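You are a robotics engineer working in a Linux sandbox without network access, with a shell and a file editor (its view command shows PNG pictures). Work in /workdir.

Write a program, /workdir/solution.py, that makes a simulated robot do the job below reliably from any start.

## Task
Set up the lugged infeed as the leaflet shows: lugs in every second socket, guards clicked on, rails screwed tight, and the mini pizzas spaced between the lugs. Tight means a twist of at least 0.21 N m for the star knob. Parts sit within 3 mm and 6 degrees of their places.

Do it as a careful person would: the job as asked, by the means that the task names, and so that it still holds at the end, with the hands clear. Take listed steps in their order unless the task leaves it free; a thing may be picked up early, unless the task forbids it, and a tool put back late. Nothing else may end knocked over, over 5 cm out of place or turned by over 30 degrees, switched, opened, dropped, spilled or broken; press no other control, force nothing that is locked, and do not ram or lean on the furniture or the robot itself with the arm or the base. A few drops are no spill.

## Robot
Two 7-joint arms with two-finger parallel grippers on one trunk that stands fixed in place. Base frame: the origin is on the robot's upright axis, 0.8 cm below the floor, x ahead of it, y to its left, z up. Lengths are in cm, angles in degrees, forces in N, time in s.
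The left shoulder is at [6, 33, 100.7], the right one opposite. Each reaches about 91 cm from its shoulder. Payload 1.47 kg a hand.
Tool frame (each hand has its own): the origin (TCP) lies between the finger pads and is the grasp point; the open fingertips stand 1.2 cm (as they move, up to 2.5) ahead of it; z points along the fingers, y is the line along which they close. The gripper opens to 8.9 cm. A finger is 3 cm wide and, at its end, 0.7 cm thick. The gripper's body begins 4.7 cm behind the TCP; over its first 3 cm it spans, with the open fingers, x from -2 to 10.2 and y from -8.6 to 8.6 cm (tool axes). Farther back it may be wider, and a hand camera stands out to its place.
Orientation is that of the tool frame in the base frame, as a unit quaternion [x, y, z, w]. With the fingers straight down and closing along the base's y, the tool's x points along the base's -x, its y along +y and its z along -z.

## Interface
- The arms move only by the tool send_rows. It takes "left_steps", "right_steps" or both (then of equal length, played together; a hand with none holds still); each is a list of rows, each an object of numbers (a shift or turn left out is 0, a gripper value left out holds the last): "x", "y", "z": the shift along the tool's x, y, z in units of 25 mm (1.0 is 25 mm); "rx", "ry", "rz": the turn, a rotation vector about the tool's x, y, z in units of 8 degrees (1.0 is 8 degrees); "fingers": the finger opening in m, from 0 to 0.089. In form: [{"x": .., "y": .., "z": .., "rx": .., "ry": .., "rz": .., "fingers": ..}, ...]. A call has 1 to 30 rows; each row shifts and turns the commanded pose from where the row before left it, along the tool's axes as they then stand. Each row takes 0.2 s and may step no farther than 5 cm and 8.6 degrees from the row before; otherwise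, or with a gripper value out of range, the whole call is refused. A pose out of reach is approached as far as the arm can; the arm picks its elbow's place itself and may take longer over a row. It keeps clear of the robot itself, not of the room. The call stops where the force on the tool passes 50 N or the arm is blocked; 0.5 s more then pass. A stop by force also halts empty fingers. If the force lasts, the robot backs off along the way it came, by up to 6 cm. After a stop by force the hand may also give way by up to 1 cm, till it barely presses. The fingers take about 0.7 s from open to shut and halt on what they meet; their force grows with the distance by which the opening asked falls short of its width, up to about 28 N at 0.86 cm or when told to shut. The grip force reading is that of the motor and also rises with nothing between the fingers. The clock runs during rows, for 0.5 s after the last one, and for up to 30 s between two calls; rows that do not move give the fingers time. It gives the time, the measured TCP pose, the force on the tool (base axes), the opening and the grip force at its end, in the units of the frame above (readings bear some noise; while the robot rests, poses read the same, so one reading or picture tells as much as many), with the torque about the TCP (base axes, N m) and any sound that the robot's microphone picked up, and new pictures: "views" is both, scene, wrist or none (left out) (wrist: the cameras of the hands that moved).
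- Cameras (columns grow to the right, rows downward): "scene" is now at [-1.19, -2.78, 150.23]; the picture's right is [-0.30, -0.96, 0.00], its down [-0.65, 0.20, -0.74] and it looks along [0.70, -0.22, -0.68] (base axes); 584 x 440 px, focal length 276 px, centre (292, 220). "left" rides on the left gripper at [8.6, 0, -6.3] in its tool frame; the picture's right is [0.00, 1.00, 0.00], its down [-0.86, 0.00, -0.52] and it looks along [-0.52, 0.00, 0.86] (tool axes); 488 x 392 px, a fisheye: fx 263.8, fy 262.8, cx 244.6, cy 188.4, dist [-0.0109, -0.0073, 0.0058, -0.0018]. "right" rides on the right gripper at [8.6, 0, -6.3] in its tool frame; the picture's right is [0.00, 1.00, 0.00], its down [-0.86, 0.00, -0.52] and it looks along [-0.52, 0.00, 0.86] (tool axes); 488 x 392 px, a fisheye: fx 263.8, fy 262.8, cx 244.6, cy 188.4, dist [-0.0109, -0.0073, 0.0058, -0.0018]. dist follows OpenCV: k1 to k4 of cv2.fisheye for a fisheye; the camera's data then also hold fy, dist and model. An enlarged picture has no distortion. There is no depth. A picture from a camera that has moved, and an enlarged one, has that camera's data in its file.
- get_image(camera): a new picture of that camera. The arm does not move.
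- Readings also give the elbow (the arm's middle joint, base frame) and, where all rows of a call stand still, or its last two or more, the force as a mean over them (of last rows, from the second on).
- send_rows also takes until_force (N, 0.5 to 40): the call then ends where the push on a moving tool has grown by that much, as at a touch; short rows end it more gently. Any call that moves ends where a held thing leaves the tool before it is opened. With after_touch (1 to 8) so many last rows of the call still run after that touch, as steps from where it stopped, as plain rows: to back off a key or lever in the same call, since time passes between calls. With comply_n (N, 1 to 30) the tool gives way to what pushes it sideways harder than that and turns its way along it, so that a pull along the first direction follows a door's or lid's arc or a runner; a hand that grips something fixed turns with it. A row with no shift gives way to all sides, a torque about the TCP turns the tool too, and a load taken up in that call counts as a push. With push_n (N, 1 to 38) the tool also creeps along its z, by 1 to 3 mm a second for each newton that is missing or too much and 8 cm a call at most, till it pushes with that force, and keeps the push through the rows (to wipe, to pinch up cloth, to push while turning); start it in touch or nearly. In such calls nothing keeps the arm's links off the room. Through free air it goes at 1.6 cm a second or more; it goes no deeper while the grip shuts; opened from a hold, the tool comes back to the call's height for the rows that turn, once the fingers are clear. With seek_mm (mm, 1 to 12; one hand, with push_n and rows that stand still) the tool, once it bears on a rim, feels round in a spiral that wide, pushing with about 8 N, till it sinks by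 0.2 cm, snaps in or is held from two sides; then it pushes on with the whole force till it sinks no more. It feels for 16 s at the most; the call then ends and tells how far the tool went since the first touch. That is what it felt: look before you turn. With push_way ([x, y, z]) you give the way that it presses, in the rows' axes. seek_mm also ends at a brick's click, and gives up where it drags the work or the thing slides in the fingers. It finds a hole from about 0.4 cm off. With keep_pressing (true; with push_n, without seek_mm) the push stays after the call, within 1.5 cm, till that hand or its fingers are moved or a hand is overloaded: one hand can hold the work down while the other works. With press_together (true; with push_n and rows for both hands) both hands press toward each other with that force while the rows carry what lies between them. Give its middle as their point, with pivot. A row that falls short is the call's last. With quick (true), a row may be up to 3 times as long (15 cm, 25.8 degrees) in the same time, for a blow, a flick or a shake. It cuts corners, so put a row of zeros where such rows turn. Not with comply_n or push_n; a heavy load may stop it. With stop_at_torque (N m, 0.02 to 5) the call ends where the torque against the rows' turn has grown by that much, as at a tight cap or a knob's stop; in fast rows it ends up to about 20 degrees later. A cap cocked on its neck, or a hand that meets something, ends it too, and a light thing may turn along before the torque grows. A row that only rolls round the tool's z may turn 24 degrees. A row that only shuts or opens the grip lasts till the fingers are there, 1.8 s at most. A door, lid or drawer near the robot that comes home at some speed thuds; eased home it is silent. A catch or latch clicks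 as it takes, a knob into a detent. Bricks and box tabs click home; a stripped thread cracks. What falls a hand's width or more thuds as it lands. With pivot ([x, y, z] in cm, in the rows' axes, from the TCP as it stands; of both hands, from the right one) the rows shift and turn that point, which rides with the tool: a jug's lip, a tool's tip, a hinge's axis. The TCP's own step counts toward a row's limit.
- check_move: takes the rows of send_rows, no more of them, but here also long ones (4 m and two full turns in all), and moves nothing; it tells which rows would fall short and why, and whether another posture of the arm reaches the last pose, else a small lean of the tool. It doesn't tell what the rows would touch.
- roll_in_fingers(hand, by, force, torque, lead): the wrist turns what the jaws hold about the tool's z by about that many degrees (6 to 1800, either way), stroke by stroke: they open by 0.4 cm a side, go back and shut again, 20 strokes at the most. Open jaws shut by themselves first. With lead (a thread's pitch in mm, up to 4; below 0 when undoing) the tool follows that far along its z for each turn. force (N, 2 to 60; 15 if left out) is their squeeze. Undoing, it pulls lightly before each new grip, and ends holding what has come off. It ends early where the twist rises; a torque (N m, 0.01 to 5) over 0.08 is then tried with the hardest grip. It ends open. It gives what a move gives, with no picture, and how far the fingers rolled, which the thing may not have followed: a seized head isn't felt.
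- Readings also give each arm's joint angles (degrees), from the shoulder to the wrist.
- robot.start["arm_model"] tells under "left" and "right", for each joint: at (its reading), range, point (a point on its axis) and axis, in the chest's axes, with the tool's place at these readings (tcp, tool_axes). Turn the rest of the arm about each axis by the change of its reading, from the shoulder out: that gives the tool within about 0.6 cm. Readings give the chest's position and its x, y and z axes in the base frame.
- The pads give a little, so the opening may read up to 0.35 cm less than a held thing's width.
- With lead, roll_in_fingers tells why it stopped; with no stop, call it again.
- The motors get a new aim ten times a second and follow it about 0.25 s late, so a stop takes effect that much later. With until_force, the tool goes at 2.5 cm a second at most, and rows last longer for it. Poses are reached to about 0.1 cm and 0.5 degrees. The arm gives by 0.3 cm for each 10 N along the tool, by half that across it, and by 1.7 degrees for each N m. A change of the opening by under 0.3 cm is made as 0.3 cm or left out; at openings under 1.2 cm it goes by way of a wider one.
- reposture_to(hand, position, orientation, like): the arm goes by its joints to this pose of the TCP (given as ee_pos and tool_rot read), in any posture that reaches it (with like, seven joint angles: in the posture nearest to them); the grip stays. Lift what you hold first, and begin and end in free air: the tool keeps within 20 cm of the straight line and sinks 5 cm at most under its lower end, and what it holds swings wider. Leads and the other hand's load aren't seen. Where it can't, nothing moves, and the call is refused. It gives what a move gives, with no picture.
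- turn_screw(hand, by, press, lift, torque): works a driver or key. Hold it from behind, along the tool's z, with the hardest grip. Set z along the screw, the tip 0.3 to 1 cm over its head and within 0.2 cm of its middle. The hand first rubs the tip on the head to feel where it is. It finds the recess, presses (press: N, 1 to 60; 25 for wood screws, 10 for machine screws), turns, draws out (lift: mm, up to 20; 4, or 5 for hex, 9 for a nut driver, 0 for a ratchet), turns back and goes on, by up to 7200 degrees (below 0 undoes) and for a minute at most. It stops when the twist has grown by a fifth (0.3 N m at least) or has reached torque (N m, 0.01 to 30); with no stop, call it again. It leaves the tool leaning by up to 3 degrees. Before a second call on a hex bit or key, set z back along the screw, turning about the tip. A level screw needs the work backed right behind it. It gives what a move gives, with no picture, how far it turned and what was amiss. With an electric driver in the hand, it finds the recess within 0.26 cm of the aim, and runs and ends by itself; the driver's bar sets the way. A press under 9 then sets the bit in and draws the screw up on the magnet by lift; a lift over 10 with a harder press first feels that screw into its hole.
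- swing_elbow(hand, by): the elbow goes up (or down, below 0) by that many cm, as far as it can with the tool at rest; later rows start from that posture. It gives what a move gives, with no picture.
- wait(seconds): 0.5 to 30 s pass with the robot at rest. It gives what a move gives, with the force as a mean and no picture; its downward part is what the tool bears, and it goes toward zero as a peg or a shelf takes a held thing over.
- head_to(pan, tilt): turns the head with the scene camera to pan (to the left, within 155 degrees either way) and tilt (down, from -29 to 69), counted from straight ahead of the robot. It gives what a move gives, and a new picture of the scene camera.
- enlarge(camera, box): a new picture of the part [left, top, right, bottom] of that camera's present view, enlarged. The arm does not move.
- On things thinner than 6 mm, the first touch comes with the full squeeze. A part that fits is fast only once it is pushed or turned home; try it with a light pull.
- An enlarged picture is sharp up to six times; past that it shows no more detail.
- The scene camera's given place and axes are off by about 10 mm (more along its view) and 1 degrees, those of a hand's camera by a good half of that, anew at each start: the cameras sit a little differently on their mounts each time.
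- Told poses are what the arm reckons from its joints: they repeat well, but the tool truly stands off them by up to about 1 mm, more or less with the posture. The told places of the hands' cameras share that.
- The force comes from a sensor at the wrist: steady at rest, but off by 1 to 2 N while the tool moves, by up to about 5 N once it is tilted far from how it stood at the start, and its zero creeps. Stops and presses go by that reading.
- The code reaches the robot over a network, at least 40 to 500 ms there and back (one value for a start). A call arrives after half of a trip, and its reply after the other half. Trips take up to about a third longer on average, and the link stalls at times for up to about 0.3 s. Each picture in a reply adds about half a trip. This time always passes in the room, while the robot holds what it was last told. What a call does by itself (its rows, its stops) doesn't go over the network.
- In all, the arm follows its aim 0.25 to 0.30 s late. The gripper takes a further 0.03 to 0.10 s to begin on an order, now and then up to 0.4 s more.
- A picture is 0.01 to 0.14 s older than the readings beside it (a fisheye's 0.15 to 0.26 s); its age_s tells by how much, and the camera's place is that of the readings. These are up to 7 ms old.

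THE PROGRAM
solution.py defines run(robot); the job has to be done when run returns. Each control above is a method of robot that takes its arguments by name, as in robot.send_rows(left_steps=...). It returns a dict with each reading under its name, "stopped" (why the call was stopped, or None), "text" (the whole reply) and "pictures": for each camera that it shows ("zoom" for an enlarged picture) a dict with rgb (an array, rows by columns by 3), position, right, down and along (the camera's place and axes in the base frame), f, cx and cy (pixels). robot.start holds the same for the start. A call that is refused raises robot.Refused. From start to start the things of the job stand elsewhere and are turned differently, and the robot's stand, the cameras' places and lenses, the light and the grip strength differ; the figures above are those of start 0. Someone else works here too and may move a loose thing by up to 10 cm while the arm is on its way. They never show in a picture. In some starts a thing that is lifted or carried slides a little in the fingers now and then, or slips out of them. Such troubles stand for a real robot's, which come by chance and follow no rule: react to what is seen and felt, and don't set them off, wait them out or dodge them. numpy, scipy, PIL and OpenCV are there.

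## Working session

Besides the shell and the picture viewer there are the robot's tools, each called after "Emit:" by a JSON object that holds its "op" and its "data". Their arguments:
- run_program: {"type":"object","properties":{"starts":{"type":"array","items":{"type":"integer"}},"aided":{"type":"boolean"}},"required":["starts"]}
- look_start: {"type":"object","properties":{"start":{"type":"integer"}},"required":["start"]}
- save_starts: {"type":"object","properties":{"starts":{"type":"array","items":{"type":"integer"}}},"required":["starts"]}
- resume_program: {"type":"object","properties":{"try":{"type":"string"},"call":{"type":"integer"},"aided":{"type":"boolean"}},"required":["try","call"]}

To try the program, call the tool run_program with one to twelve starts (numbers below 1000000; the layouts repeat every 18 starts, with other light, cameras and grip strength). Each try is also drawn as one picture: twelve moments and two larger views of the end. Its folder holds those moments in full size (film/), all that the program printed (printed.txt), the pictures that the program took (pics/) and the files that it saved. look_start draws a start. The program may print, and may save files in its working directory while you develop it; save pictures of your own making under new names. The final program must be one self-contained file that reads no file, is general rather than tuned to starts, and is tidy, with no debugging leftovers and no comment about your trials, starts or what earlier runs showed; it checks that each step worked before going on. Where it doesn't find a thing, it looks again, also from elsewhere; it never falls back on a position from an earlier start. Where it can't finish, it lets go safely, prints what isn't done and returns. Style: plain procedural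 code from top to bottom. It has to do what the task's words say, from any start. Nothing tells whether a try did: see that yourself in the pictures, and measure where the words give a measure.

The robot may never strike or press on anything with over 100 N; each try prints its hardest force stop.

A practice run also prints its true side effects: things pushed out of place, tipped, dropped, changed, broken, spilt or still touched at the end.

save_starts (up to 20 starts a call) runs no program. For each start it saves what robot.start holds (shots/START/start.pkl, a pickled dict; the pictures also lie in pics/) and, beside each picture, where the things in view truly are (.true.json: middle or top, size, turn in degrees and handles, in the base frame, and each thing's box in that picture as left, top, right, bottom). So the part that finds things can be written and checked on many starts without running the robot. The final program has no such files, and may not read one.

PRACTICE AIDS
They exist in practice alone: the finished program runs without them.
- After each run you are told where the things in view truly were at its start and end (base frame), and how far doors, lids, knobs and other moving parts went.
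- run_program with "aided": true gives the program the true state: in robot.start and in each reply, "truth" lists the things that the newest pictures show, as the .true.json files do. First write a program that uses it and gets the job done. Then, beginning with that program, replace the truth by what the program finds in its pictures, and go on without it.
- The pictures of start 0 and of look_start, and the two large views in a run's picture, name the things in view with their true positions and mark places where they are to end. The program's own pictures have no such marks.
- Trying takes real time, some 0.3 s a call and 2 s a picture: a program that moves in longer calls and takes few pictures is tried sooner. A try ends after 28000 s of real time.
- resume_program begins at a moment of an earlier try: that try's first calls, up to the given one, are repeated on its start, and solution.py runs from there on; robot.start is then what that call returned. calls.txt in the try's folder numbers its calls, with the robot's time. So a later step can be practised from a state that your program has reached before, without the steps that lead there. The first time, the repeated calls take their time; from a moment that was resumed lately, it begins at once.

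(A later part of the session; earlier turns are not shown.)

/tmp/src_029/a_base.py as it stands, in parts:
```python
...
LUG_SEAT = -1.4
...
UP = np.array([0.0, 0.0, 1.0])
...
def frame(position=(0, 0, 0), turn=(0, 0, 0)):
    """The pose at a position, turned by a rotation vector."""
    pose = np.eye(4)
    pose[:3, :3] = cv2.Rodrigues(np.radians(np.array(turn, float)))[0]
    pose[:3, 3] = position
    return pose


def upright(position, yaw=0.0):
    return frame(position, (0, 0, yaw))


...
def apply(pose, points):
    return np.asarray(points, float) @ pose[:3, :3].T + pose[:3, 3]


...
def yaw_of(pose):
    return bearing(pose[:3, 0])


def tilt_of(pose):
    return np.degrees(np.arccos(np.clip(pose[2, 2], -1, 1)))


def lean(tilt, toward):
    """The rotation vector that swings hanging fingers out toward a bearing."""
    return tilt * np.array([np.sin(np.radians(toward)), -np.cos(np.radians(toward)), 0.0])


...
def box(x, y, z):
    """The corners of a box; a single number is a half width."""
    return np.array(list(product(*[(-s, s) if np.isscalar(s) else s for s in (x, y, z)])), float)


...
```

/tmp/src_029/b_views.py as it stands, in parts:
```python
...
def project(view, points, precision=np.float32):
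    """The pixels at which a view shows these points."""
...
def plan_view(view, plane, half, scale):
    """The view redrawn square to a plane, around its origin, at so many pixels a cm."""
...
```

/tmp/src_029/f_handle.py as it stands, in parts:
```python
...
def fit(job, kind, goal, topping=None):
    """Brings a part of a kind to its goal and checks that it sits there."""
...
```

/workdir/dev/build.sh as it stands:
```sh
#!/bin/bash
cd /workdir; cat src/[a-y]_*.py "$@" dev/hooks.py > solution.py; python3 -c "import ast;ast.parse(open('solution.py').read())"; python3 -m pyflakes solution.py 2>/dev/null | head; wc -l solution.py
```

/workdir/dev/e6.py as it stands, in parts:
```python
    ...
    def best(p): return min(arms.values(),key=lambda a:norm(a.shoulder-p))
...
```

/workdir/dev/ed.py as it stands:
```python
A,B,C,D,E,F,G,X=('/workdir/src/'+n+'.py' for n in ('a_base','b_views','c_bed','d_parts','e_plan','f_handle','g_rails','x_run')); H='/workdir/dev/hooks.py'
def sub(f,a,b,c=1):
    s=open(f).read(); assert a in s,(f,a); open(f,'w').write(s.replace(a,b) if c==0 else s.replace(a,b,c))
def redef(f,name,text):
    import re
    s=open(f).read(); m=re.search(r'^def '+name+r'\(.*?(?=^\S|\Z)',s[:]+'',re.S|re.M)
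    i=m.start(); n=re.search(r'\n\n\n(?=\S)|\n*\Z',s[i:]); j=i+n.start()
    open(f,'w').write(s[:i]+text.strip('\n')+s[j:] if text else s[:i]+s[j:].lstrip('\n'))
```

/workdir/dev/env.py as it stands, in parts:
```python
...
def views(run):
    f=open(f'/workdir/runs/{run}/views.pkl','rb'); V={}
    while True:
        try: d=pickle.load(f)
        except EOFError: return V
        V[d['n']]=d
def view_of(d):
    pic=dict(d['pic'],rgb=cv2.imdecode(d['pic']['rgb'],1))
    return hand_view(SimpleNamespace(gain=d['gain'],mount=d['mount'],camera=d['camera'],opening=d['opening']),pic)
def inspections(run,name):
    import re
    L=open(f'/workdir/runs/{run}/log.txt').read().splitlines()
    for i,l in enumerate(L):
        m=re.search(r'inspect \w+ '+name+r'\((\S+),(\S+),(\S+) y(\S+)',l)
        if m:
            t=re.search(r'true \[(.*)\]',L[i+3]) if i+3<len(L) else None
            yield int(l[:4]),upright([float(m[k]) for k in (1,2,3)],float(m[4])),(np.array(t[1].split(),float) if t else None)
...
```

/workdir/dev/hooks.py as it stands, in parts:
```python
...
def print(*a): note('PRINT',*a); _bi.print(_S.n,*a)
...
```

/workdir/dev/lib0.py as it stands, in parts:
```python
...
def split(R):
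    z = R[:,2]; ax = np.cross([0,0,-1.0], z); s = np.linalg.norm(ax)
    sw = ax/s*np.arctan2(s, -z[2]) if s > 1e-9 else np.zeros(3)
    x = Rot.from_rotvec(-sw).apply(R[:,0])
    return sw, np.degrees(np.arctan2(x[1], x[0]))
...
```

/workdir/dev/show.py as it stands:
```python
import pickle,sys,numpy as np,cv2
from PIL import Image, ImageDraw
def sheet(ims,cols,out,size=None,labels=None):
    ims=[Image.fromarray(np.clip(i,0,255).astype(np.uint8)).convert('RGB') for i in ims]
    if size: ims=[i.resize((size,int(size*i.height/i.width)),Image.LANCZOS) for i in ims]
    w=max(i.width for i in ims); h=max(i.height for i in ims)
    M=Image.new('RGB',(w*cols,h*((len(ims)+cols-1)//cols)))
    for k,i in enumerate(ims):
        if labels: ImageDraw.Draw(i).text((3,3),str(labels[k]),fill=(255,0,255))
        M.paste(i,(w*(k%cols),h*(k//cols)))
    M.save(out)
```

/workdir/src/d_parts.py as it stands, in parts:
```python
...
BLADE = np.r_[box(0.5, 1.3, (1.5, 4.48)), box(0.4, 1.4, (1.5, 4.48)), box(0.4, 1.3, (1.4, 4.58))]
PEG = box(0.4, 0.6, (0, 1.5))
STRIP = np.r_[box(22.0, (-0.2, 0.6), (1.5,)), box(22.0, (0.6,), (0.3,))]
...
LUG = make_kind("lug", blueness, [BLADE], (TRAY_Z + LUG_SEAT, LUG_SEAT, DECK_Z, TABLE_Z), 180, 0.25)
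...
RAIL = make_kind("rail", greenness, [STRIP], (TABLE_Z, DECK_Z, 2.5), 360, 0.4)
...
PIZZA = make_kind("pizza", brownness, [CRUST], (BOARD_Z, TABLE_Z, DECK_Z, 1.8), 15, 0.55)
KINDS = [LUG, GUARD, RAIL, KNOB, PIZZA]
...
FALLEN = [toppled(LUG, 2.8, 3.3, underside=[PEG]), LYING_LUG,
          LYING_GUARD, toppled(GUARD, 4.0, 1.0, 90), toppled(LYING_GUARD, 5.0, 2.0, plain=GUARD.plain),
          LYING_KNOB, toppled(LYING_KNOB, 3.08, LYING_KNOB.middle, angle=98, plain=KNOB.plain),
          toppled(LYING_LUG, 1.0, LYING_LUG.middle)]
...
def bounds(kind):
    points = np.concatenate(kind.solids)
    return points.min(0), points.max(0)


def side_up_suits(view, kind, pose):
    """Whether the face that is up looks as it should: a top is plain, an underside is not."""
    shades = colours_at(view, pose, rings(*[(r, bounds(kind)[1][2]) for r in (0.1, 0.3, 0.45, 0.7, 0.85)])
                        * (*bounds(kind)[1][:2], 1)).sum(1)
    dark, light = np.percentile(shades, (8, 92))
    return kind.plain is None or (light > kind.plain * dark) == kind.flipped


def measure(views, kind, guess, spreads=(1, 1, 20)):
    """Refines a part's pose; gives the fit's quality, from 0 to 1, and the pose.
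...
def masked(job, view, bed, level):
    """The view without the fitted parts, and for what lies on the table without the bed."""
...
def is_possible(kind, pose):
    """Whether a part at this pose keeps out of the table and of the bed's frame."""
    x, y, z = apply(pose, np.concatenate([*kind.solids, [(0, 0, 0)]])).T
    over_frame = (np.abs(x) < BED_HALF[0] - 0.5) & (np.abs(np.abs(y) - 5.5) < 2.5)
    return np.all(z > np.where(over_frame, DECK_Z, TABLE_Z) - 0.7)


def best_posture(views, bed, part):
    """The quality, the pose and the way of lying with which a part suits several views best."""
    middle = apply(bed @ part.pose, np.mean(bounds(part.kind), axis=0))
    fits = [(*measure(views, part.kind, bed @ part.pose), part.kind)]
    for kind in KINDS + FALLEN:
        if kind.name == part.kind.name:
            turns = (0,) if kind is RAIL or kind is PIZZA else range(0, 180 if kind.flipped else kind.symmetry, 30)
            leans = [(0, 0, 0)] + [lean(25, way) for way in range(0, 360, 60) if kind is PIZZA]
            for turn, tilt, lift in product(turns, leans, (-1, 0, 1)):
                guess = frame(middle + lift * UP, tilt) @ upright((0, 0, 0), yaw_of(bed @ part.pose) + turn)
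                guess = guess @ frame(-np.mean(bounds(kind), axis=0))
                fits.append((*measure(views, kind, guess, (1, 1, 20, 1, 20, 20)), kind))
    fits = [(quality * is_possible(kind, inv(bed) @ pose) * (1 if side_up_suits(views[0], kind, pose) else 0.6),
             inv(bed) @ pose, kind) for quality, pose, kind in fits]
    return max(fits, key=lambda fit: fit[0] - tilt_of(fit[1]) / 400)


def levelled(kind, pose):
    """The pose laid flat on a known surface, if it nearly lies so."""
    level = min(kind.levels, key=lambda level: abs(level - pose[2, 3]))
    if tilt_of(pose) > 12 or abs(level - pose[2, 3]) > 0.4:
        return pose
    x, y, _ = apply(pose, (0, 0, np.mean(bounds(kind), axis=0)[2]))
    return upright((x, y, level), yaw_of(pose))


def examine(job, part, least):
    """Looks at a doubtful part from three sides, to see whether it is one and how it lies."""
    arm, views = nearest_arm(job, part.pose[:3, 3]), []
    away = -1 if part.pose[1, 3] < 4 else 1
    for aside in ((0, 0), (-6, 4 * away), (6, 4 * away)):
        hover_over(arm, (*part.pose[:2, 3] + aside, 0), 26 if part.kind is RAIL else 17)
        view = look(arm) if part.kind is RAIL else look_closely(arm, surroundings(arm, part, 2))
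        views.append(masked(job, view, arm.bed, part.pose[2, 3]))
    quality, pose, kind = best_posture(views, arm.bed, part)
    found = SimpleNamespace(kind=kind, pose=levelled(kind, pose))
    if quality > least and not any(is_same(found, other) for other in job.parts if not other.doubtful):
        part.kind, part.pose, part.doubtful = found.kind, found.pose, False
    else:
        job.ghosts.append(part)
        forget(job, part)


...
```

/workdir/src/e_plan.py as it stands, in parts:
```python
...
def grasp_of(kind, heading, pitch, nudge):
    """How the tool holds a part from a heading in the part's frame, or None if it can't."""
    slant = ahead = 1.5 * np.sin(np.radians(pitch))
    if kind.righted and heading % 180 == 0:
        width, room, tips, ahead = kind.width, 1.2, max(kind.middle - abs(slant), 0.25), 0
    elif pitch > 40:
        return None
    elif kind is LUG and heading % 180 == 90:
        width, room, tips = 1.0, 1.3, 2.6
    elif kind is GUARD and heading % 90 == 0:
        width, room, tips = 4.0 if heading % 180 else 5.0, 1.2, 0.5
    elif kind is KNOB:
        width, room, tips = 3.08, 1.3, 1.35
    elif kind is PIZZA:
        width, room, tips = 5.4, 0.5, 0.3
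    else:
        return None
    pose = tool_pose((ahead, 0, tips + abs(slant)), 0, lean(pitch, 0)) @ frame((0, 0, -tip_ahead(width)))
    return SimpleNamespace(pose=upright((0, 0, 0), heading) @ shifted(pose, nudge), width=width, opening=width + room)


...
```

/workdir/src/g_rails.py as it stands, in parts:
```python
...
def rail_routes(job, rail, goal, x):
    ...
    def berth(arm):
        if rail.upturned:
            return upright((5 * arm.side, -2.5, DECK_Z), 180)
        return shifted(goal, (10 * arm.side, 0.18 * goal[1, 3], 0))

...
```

```bash
cd /workdir; dev/L 030_start51 0 200 170 | grep -v " now \|note_parts\|look_down\|best_post"
```

```text
 0 0 > fit_rail . (0.00,-3.75,0.30 y0.0 t0.0) -1 
 9 722 examine . rail(-36.14,20.16,-4.70 y180.0 t0.0)?0.56 0.66 -> None 
 9 722 true [-36.01 22.19 -3.99] 0.1 180
 12 725 survey_rail left rail(-36.16,20.08,-4.70 y179.9 t0.0) (0.00,-3.75,0.30 y0.0 t0.0) -> None 
 12 725 q 0.97 True
 12 725 true [-35.94 22.03 -4.05] 0.1 180
 12 725 > pinch_rail left rail(-36.15,20.13,-4.70 y179.9 t0.0) grasp(15.00,-2.00,2.85 y-90.0 t136.0) 
 21 738 lower left (90.92,35.76,77.00 y-4.2 t136.0) 3 0.60 -> -0.13 at(-51.18,22.31,-1.98 y89.8 t135.9) F[ 0.02 -1.7 1.3 ] T[0.09 0.04 0.01] w4.23 g0.1 J[ -5 78 7 46 3 13
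 23 741 close_on left 3.00 -> None at(-51.17,22.21,-1.90 y89.8 t135.9) F[ 0.01 -1.5 0.3 ] T[ 0.12 -0.21 -0.18] w3.0 g28.0 J[ -5 77 7 47 3 12 -14]
 23 741 > drag_rail left rleg[w left 15.0 c44 r0 end(-38.15,15.40,-4.70 y180.0 t0.0)] 
 26 747 let_go left 4.20 -> None at(-53.12,14.52,1.13 y90.5 t135.9) F[ 0.49 -1.17 0.5 ] T[0.08 0.06 0.04] w4.17 g0.1 J[-13 55 12 85 4 -2 -17]
 31 752 survey_rail left rail(-38.15,15.40,-4.70 y180.0 t0.0) (0.00,-3.75,0.30 y0.0 t0.0) -> None 
 31 752 q 0.99 True
 31 752 true [-38.01 17.37 -4.05] 0.1 180
 31 752 PRINT Trying again, since no hand can get at the rail.
 33 754 let_go left 10.08 -> None at(-38.25,8.67,14.55 y90.1 t154.9) F[ 0.56 -0.76 0.1 ] T[0.11 0.07 0.03] w8.88 g0.0 J[ 8 32 -1 87 -2 36 5]
 45 769 examine . rail(-38.15,15.46,-4.70 y-179.5 t0.0)?0.98 0.66 -> None 
 45 769 true [-38.09 17.53 -3.99] 0.1 180
 48 772 survey_rail left rail(-38.08,15.44,-4.70 y-179.5 t0.0) (0.00,-3.75,0.30 y0.0 t0.0) -> None 
 48 772 q 0.99 True
 48 772 true [-38.01 17.37 -4.05] 0.1 180
 48 772 > pinch_rail left rail(-38.17,15.46,-4.70 y-179.5 t0.0) grasp(2.80,0.54,3.00 y180.0 t166.0) 
 58 788 lower left (82.95,26.13,77.15 y-93.7 t166.0) 3 0.60 -> -0.17 at(-41.01,14.84,-1.87 y0.6 t166.0) F[ 0.4 -1.37 1. ] T[0.14 0.06 0.02] w2.61 g0.1 J[ 4 70 2 43 -2 52 
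 60 790 close_on left 1.40 -> None at(-40.96,14.86,-1.82 y0.5 t165.9) F[ 0.6 -1.36 3.2 ] T[ 0.08 0.11 -0.01] w1.32 g27.6 J[ 4 70 2 43 -2 52 -88]
 60 790 > carry_rail left rleg[w left 2.8 c14.0 r-14 end(-5.00,-2.50,0.30 y180.0 t0.0)] 
 70 809 lower left (63.20,-5.70,82.21 y-94.1 t180.0) 4 0.80 -> -0.12 at(-7.76,-2.47,3.24 y0.0 t179.7) F[ 0.67 -0.95 -1.5 ] T[ 0.17 -0.01 0.03] w1.2 g28.5 J[ 31 55 6 58 -5
 72 811 let_go left 2.60 -> None at(-7.81,-2.53,7.10 y0.0 t179.8) F[ 1.12 -1.62 -0.5 ] T[0.24 0.19 0.01] w2.55 g0.0 J[ 31 53 6 56 -5 72 -58]
 77 818 survey_rail right rail(-5.00,-2.50,0.30 y180.0 t0.0) (0.00,-3.75,0.30 y0.0 t0.0) -> None 
 77 818 q 0.99 True
 77 818 true [-4.81 -0.53 1.01] 0.1 180
 77 818 > pinch_rail right rail(-5.02,-2.40,0.30 y-179.9 t0.0) grasp(-15.00,-2.60,3.57 y-90.0 t180.0) 
 84 830 lower right (64.51,-23.70,82.66 y-4.0 t180.0) 3 0.60 -> -0.57 at(9.98,0.25,3.30 y90.2 t179.8) F[-0.29 -0.12 0. ] T[ 0.03 -0.04 0. ] w4.17 g0.0 J[ 9 33 0 96 0 51 1
 86 832 close_on right 3.00 -> None at(10.07,0.23,3.33 y90.0 t179.7) F[1.7 0.02 0.1 ] T[ 0.06 -0.4 -0.24] w3.0 g27.6 J[ 9 33 0 96 0 51 13]
 86 832 > roll_rail right rleg[w right -15.0 c0 r0 end(-5.01,-4.80,0.30 y0.1 t0.0)] 
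 90 842 close_on right 3.00 -> None at(9.97,-4.65,4.55 y90.3 t153.1) F[-0.4 -0.03 0.3 ] T[-0.02 -0.25 -0.07] w3.0 g27.7 J[ 28 16 -18 133 -20 6 34]
 93 848 let_go right 4.20 -> None at(9.95,-11.59,4.59 y89.3 t108.1) F[0.19 0.11 0.5 ] T[-0.07 0.01 0.02] w4.17 g0.1 J[ 90 71 -58 157 18 -59 66]
 97 853 survey_rail right rail(-5.01,-4.80,0.30 y0.1 t0.0) (0.00,-3.75,0.30 y0.0 t0.0) -> None 
 97 853 q 0.99 False
 97 853 true [-5.07 -6.67 1.01] 1.1 0
 97 853 > pinch_rail left rail(-5.21,-4.91,0.30 y0.7 t0.0) grasp(0.00,0.00,2.59 y0.0 t180.0) 
 105 867 lower left (60.61,-8.11,81.74 y-93.4 t180.0) 3 0.60 -> -0.12 at(-5.23,-4.92,2.77 y0.8 t179.9) F[ 0.7 -1.35 1.1 ] T[0.16 0.11 0.01] w2.55 g0.4 J[ 36 53 2 63 -2 64
 107 869 close_on left 1.40 -> None at(-5.23,-4.93,2.86 y0.8 t179.9) F[ 0.2 -1.39 0.9 ] T[0.16 0.06 0. ] w1.2 g27.8 J[ 36 53 2 63 -2 64 -56]
 107 869 > seat_rail left rleg[w left 0 c0.0 r0 end(0.00,-3.75,0.30 y0.0 t0.0)] 
 112 879 lower left (61.27,-13.38,81.73 y-94.1 t176.0) 3 -> 0.25 at(-0.01,-3.89,3.13 y-0.2 t176.0) F[ 0.49 -1.17 -1.2 ] T[0.11 0.01 0.01] w1.2 g27.9 J[ 40 61 2 48 -4 68 -
 114 881 let_go left 2.60 -> None at(0.01,-4.18,7.08 y-0.2 t176.0) F[ 0.55 -0.66 -0.2 ] T[ 0.11 0.07 -0.01] w2.55 g0.2 J[ 40 59 2 46 -4 72 -52]
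 121 890 survey_rail right rail(0.00,-3.75,0.30 y0.0 t0.0) (0.00,-3.75,0.30 y0.0 t0.0) -> None 
 121 890 q 0.99 False
 121 890 true [ 0.07 -5.6 1.01] 0.1 0
 121 890 END cpu 9
 121 890 END verdict lugx6 0.07/0 guardx2 0.10/0 railx2 0.11/0 knobx1 12.85/0 pizzax5 32.92/0
```

```bash
cd /workdir; sed -i 's/upright((5 \* arm.side, -2.5, DECK_Z), 180)/upright((4.7 * arm.side, -2.5, DECK_Z), 180)/' src/g_rails.py; grep -h "best_posture.*lug\|true" runs/029_start53/log.txt | grep -A1 "best_posture" | grep -v "^--" | sed -E 's/best_posture.*->//; s/  +/ /g' | paste - - | cut -c1-150 | head -24; python3 - <<'E'
exec(open('/workdir/dev/env.py').read())
V=views('029_start53')
print([n for n in V if 500<n<540]); print([t for t in V[518]['truth'] if 'lug' in t['name']][:2])
E
dev/L 029_start53 524 560 190 | head -14
```

```text
 92 166 (0.92,(25.40,2.69,0.52 y57.6 t17.8),lug#0) 	 92 166 true [24.75 1.92 0.79] 64.2 90
 123 231 (0.91,(25.92,2.40,0.58 y60.0 t18.3),lug#0) 	 123 231 true [25.29 1.47 0.79] 53.2 90
 154 296 (0.92,(25.90,2.57,0.54 y62.8 t17.8),lug#0) 	 154 296 true [25.37 1.68 0.79] 86.2 90
 177 350 (0.93,(25.97,2.57,0.57 y54.6 t17.9),lug#0) 	 177 350 true [25.3 1.75 0.79] 58.2 90
 208 414 (0.94,(26.04,2.67,0.58 y56.0 t18.5),lug#0) 	 208 414 true [25.38 1.82 0.79] 59.2 90
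 239 478 (0.93,(26.04,2.76,0.55 y59.6 t18.0),lug#0) 	 239 478 true [25.45 1.89 0.79] 62.2 90
 270 540 (0.92,(26.01,2.94,0.55 y60.8 t17.7),lug#0) 	 270 540 true [25.39 2.1 0.79] 102.2 90
 301 603 (0.90,(25.50,3.41,0.55 y75.1 t18.6),lug#0) 	 301 603 true [25.12 2.4 0.79] 78.2 90
 331 664 (0.85,(25.48,3.33,0.45 y75.3 t18.9),lug#0) 	 331 664 true [25.33 2.32 0.79] 89.2 90
 359 737 (0.90,(6.99,-14.08,-4.66 y76.5 t13.1),lug#0) 	 359 737 true [ 6.86 -15.13 -4.21] 256.2 90
 384 795 (0.90,(4.26,-13.66,-4.62 y76.1 t15.4),lug#0) 	 384 795 true [ 4.19 -14.71 -4.21] 256.2 90
 407 854 (0.89,(2.12,-13.05,-4.56 y70.7 t7.6),lug#0) 	 407 854 true [ 1.89 -13.96 -4.21] 250.2 90
 524 1106 (0.90,(7.18,-14.09,-4.54 y70.3 t12.3),lug#0) 	 524 1106 true [ 6.79 -15.05 -4.21] 250.2 90
 547 1156 (0.90,(9.87,-14.39,-4.57 y74.4 t14.6),lug#0) 	 547 1156 true [ 9.75 -15.48 -4.21] 254.2 90
 570 1206 (0.90,(8.33,-13.71,-4.60 y71.1 t12.8),lug#0) 	 570 1206 true [ 8.09 -14.69 -4.21] 250.2 90
 593 1254 (0.91,(7.03,-12.93,-4.61 y72.2 t16.5),lug#0) 	 593 1254 true [ 6.85 -13.92 -4.21] 252.2 90
 616 1300 (0.93,(6.23,-12.56,-4.64 y71.4 t13.7),lug#0) 	 616 1300 true [ 6.01 -13.6 -4.21] 251.2 90
 639 1347 (0.89,(5.56,-12.20,-4.58 y71.2 t6.3),lug#0) 	 639 1347 true [ 5.25 -13.21 -4.21] 251.2 90
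[503, 515, 518, 521, 524, 529, 538]
[{'name': 'pusher lug', 'centre': [60.8, -30.4, 80.6], 'size': [1.0, 2.8, 4.6], 'yaw': -132.0, 'tilt': 0, 'foot_top_z': [78.3, 82.9]}, {'name': 'pusher lug', 'centre': [40.7, -52.6, 80.6], 'size': [1.0, 2.8, 4.6], 'yaw': -132.0, 'tilt': 0, 'foot_top_z': [78.3, 82.9]}]
 524 1106 best_posture list3 (50.81,-41.49,79.71 y-132.2 t0.0) lug#0(7.05,-14.03,-4.70 y69.1 t0.0)?0.85 -> (0.90,(7.18,-14.09,-4.54 y70.3 t12.3),lug#0) 
 524 1106 examine . lug#0(7.05,-14.03,-4.70 y69.1 t0.0)?0.85 0.66 -> None 
 524 1106 now lug#0(7.18,-14.09,-4.54 y70.3 t12.3)
 524 1106 true [ 6.79 -15.05 -4.21] 250.2 90
 524 1106 route . lug#0(7.18,-14.09,-4.54 y70.3 t12.3) (-25.00,0.00,-1.40 y0.0 t0.0) 0 -> leg[right c47 grasp(0.00,0.00,2.98 y0.0 t180.0) end(0.00,-5.30,0.30 y180.0 t0.0) False ] 
 524 1106 > pick . right lug#0(7.18,-14.09,-4.54 y70.3 t12.3) grasp(0.00,0.00,2.98 y0.0 t180.0) 
 529 1129 inspect . right lug#0(7.18,-14.09,-4.54 y70.3 t12.3) -> None 
 529 1129 q 0.73
 529 1129 now lug#0(7.17,-14.04,-4.54 y74.1 t12.3)
 529 1129 true [ 6.79 -15.05 -4.21] 250.2 90
 532 1135 PRINT Trying again, since the part is not in the fingers.
 534 1138 let_go right 2.30 -> None at(5.72,-13.69,2.38 y74.0 t167.8) F[ 0.47 -0.52 -0.4 ] T[0.06 0.08 0.01] w2.28 g0.2 J[ -7 -8 4 151 -9 47 62]
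 538 1143 look_down . 7.08 -14.02 -> (.,(50.81,-41.49,79.71 y-132.2 t0.0)) 
 538 1143 note_parts . . (50.81,-41.49,79.71 y-132.2 t0.0) -> None 
```

```bash
cd /workdir; cat > /tmp/t.py <<'E'
exec(open('/workdir/dev/env.py').read())
V=views('029_start53'); ims=[]
K=FALLEN[0]
for n in (518,521,524,529,89,92):
    d=V[n]; v=view_of(d)
    t=[t for t in d['truth'] if 'lug' in t['name'] and t['tilt']>45][0]
    b=d['bed']; c=np.array(t['centre']); yaw=yaw_of(b)+(70.3 if n>100 else 57.6)
    lo,hi=bounds(K); P=upright(c,yaw)@frame(-(lo+hi)/2)
    pl=plan_view(v,upright(c+.5*UP,yaw),(4,4),45)
    im=np.clip(pl.rgb*1.3,0,255).astype(np.uint8).copy()
    for s in K.solids:
        cv2.polylines(im,[np.int32(cv2.convexHull(project(pl,apply(P,s))))],True,(255,0,255),1)
    ims.append(im)
cv2.imwrite('dev/o.png',np.vstack([np.hstack(ims[:3]),np.hstack(ims[3:])])[...,::-1])
E
python3 /tmp/t.py
```

```text
(no output)
```

View /workdir/dev/o.png

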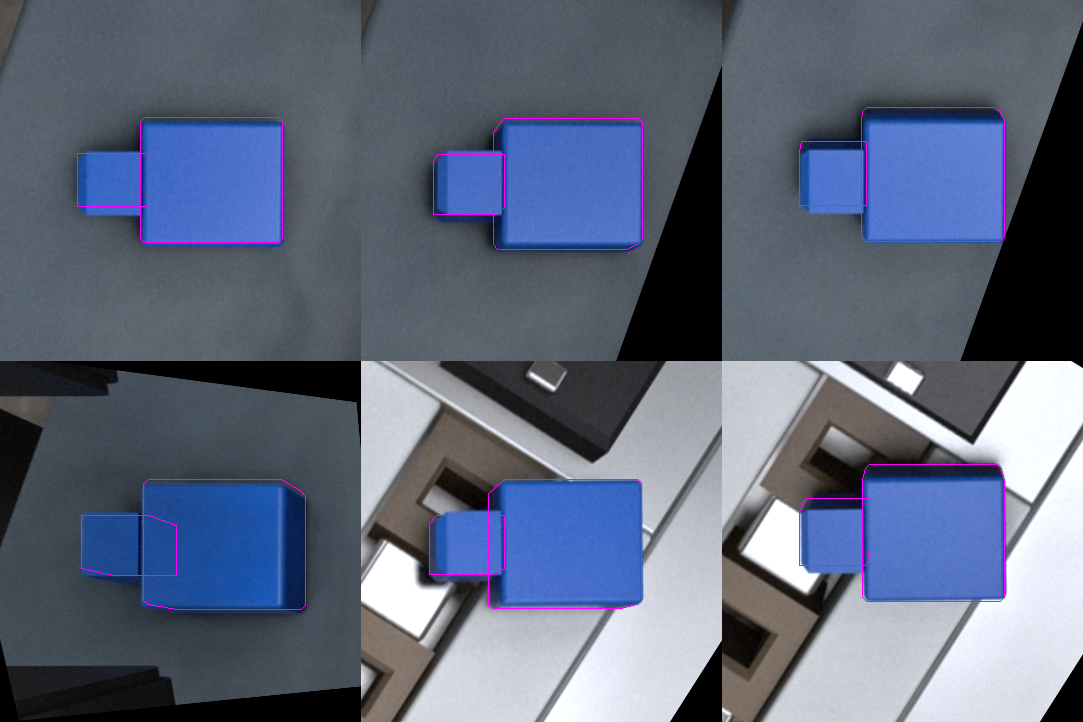

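```bash
cd /workdir; python3 - <<'E'
exec(open('dev/ed.py').read())
sub(D,"PEG = box(0.4, 0.6, (0, 1.5))","PEG = np.r_[box(0.47, 0.69, (0.2, 1.5)), box(0.3, 0.62, (0,))]")
sub(E,"max(kind.middle - abs(slant), 0.25)","max(kind.middle - 0.25 - abs(slant), 0.25)")
redef(D,'levelled','')
redef(D,'best_posture','''
def best_posture(views, bed, part):
    """The quality, the pose and the way of lying with which a part suits several views best."""
    def fit_from(kind, guess, spreads=(1, 1, 20)):
        quality, pose = measure(views, kind, guess, spreads)
        quality *= is_possible(kind, inv(bed) @ pose) * (1 if side_up_suits(views[0], kind, pose) else 0.6)
        return quality, inv(bed) @ pose, kind

    middle = apply(bed @ part.pose, np.mean(bounds(part.kind), axis=0))
    fits = [fit_from(part.kind, bed @ part.pose)]
    for kind in KINDS + FALLEN:
        if kind.name == part.kind.name:
            turns = (0,) if kind is RAIL or kind is PIZZA else range(0, 180 if kind.flipped else kind.symmetry, 30)
            leans = [(0, 0, 0)] + [lean(25, way) for way in range(0, 360, 60) if kind is PIZZA]
            for turn, tilt, lift in product(turns, leans, (-1, 0, 1)):
                guess = frame(middle + lift * UP, tilt) @ upright((0, 0, 0), yaw_of(bed @ part.pose) + turn)
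                fits.append(fit_from(kind, guess @ frame(-np.mean(bounds(kind), axis=0)), (1, 1, 20, 1, 20, 20)))
    quality, pose, kind = best = max(fits, key=lambda fit: fit[0] - tilt_of(fit[1]) / 400)
    half_height = np.mean(bounds(kind), axis=0)[2]
    x, y, z = apply(pose, (0, 0, half_height)) - half_height * UP
    level = min(kind.levels, key=lambda level: abs(level - z))
    flat = fit_from(kind, bed @ upright((x, y, level), yaw_of(pose)))
    return flat if abs(level - z) < 0.5 and tilt_of(pose) < 25 and flat[0] > quality - 0.1 else best
''')
sub(D,"found = SimpleNamespace(kind=kind, pose=levelled(kind, pose))","found = SimpleNamespace(kind=kind, pose=pose)")
sub(D,"= found.kind, found.pose, False","= kind, pose, False")
E
cat > dev/t_post.py <<'E'
exec(open('/workdir/dev/env.py').read())
import re
ALL=KINDS+FALLEN
for run in sys.argv[2:]:
    V=views(run); L=open(f'runs/{run}/log.txt').read().splitlines(); last=None
    for i,l in enumerate(L):
        if 'best_posture' in l and 'true' in L[i+3]:
            n=int(l[:4]); m=re.search(r' (\w+)(?:#(\d))?\((\S+),(\S+),(\S+) y(\S+) t\S+\)\?\S+ -> \((\S+?),\((.*)\)',l)
            if not m or not re.match(sys.argv[1],m[1]) or float(m[7])<.55: continue
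            tr=L[i+3].split('true')[1]; c=np.array(re.search(r'\[(.*)\]',tr)[1].split(),float)
            if last is not None and norm(c-last)<1.2: continue
            last=c
            K=FALLEN[int(m[2])] if m[2] else [k for k in KINDS if k.name==m[1]][0]
            P=upright([float(m[k]) for k in (3,4,5)],float(m[6])); ns=sorted(k for k in V if k<=n)[-3:]; b=V[n]['bed']
            job=SimpleNamespace(parts=[SimpleNamespace(kind=LUG,fitted=True,pose=upright((round(l[0]/5)*5,0,LUG_SEAT))) for t in V[n]['truth'] for l in [apply(inv(b),t['centre'])] if 'lug' in t['name'] and t['tilt']<3 and abs(l[1])<.4 and abs(l[0])<26])
            q,p,k=best_posture([masked(job,view_of(V[k]),b,P[2,3]) for k in ns],b,SimpleNamespace(kind=K,pose=P))
            print(run[:3],run[9:],n,k.name,[x is k for x in ALL].index(True)-5,f'q{q:.2f} err',apply(p,np.mean(bounds(k),0))-c,f't{tilt_of(p):.0f} true t',tr.split()[-1],'| was',m[7],m[8].split()[-1])
E
time python3 dev/t_post.py "lug|pizza|guard" 029_start53 029_start48 029_start54 029_start52 027_start44 027_start46
```

```text
real	0m0.597s
user	0m0.705s
sys	0m0.084s
```

```bash
cd /workdir; sed -i 's/\\?\\S+ -> /\\?\\S+ +-> /' dev/t_post.py; time python3 dev/t_post.py "lug|pizza|guard" 029_start53 029_start48 029_start54 029_start52 027_start44 027_start46
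```

```text
029 53 92 lug 0 q0.94 err [0.   0.   0.01] t0 true t 90 | was 0.92 t17.8),lug#0
029 53 359 lug 0 q1.00 err [-0.    0.06  0.01] t0 true t 90 | was 0.90 t13.1),lug#0
029 53 384 lug 0 q1.00 err [-0.05  0.05  0.01] t0 true t 90 | was 0.90 t15.4),lug#0
029 53 407 lug 0 q0.97 err [-0.03 -0.    0.01] t0 true t 90 | was 0.89 t7.6),lug#0
029 53 524 lug 0 q1.00 err [-0.05  0.04  0.01] t0 true t 90 | was 0.90 t12.3),lug#0
029 53 547 lug 0 q1.00 err [-0.05  0.05  0.01] t0 true t 90 | was 0.90 t14.6),lug#0
029 53 570 lug 0 q0.93 err [ 0.01 -0.    0.01] t0 true t 90 | was 0.90 t12.8),lug#0
029 53 593 lug 0 q1.00 err [-0.    0.    0.01] t0 true t 90 | was 0.91 t16.5),lug#0
029 53 639 lug 0 q0.99 err [-0.07  0.03  0.01] t0 true t 90 | was 0.89 t6.3),lug#0
029 53 1619 pizza -1 q1.00 err [-0.06  0.05  0.16] t0 true t 0 | was 1.00 t0.0),pizza
029 48 161 lug 0 q0.91 err [ 0.02 -0.06  0.06] t0 true t 89 | was 0.86 t0.0),lug#0
029 48 248 lug 0 q1.00 err [ 0.08 -0.07 -0.04] t0 true t 90 | was 0.94 t9.0),lug#0
029 48 394 lug 0 q0.90 err [ 0.14 -0.02 -0.04] t0 true t 90 | was 0.90 t9.3),lug#0
029 54 1159 pizza -1 q1.00 err [ 0.01 -0.06  0.04] t8 true t 11 | was 1.00 t7.6),pizza
029 54 1185 pizza -1 q1.00 err [ 0.05 -0.    0.15] t0 true t 0 | was 1.00 t0.0),pizza
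029 52 298 guard -4 q1.00 err [-0.01  0.01  0.08] t0 true t 0 | was 1.00 t0.0),guard
029 52 1195 pizza -1 q1.00 err [0.02 0.06 0.13] t0 true t 0 | was 1.00 t0.0),pizza
real	4m6.527s
user	4m4.359s
sys	0m0.173s
```

```bash
cd /workdir; dev/L 029_start53 1590 1640 170 | grep -v "note_parts\|look_down\|best_post\| now " | head -24; grep -h "close_on.*4.65" runs/029*/log.txt | sed -E 's/.* (w[0-9.]+ g[0-9.]+).*/\1/' | tr '\n' ';'
```

```text
1590 2998 held_twist right -> 0.30 
1592 3001 let_go right 4.38 -> None at(-15.02,-6.54,8.42 y-178.8 t179.8) F[ 0.96 0.73 -1. ] T[-0.14 0.13 0.02] w4.41 g0.1 J[ 0 12 9 116 -3 51 -39]
1593 3001 inspect . right knob(-15.00,-6.55,0.72 y-57.9 t0.0) -> None 
1593 3001 q 0.99
1593 3001 true [-14.95 -6.57 2.09] 283.2 0
1593 3001 fit -> knob(-15.00,-6.55,0.72 y0.0 t0.0) 
1593 3001 > fit . pizza (-20.00,0.00,0.30 y0.0 t0.0) pepperoni 
1593 3001 route . pizza(42.37,6.10,-3.90 y-0.0 t0.0) (-20.00,0.00,0.30 y0.0 t0.0) 0 -> leg[right c24 grasp(0.00,0.00,2.50 y75.0 t180.0) end(-20.00,0.00,0.30 y15.0 t0.0) T
1593 3001 > pick . right pizza(42.37,6.10,-3.90 y-0.0 t0.0) grasp(0.00,0.00,2.50 y75.0 t180.0) 
1598 3011 inspect . right pizza(42.37,6.10,-3.90 y-0.0 t0.0) -> None 
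1598 3011 q 1.0
1598 3011 true [42.36 6.02 -3.11] 197.2 0
1602 3018 close_on right 4.65 4.65 -> None at(42.26,6.11,-1.30 y75.0 t179.6) F[ 0.21 -0.08 3. ] T[-0.15 0.05 0.01] w4.32 g18.3 J[-64 20 0 125 0 35 -8]
1602 3018 pick -> (-0.04,0.00,2.60 y75.0 t179.6) 
1602 3018 > put . right pizza(42.33,6.06,-3.90 y-0.0 t0.0) (-0.04,0.00,2.60 y75.0 t179.6) leg[right c24 grasp(0.00,0.00,2.50 y75.0 t180.0) end(-20.00,0.00,0.30 y15.0 t0.0
1604 3021 PRINT Trying again, since the part is not in the fingers.
1606 3024 let_go right 5.79 -> None at(42.32,6.03,4.62 y75.0 t179.6) F[ 0.75 0.95 -0.6 ] T[-0.16 0.12 0.02] w5.79 g0.1 J[-64 12 -1 124 0 44 -8]
1619 3040 examine . pizza(42.25,6.10,-3.90 y-0.0 t0.0)?1.00 0.66 -> None 
1619 3040 true [42.36 6.02 -3.11] 198.2 0
1619 3040 route . pizza(42.30,6.07,-3.90 y0.0 t0.0) (-20.00,0.00,0.30 y0.0 t0.0) 1 -> leg[right c24 grasp(0.00,0.00,2.50 y75.0 t180.0) end(-20.00,0.00,0.30 y15.0 t0.0) Tr
1619 3040 > pick . right pizza(42.30,6.07,-3.90 y0.0 t0.0) grasp(0.00,0.00,2.50 y75.0 t180.0) 
1624 3051 inspect . right pizza(42.30,6.07,-3.90 y0.0 t0.0) -> None 
1624 3051 q 1.0
1624 3051 true [42.36 6.02 -3.11] 198.2 0
w4.79 g2.8;w4.75 g2.9;w4.75 g3.4;w4.72 g3.0;w4.75 g3.5;w4.75 g3.7;w4.73 g3.5;w4.75 g7.9;w4.73 g3.0;w4.73 g3.2;w3.09 g28.2;w3.09 g28.1;w4.77 g3.0;w4.77 g3.6;w4.71 g3.0;w4.71 g2.3;w4.77 g3.8;w3.28 g27.9;w4.76 g3.2;w4.76 g2.8;w4.76 g3.6;w4.76 g3.9;w4.73 g3.3;w4.81 g2.4;w4.73 g2.5;w4.32 g18.3;w4.68 g2.9;w4.65 g2.2;w4.71 g3.1;w4.71 g2.7;w4.65 g2.0;w3.08 g28.4;w4.72 g3.2;w4.68 g2.3;w4.68 g5.3;w4.72 g3.2;w4.76 g3.7;w4.72 g3.3;w4.72 g3.3;w3.23 g28.0;w4.72 g3.3;w4.65 g3.1;w4.75 g3.1;w4.72 g3.5;w4.75 g4.0;w4.75 g4.2;
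```

```bash
cd /workdir; cat > dev/drops_r.py <<'E'


_DROPS={'lug':2,'guard':1,'rail':3}
_P=0.4
def fit_knobs(job): pass
def place_pizzas(job): pass
E
dev/build.sh dev/drops_r.py
```

```text
1958 solution.py
```

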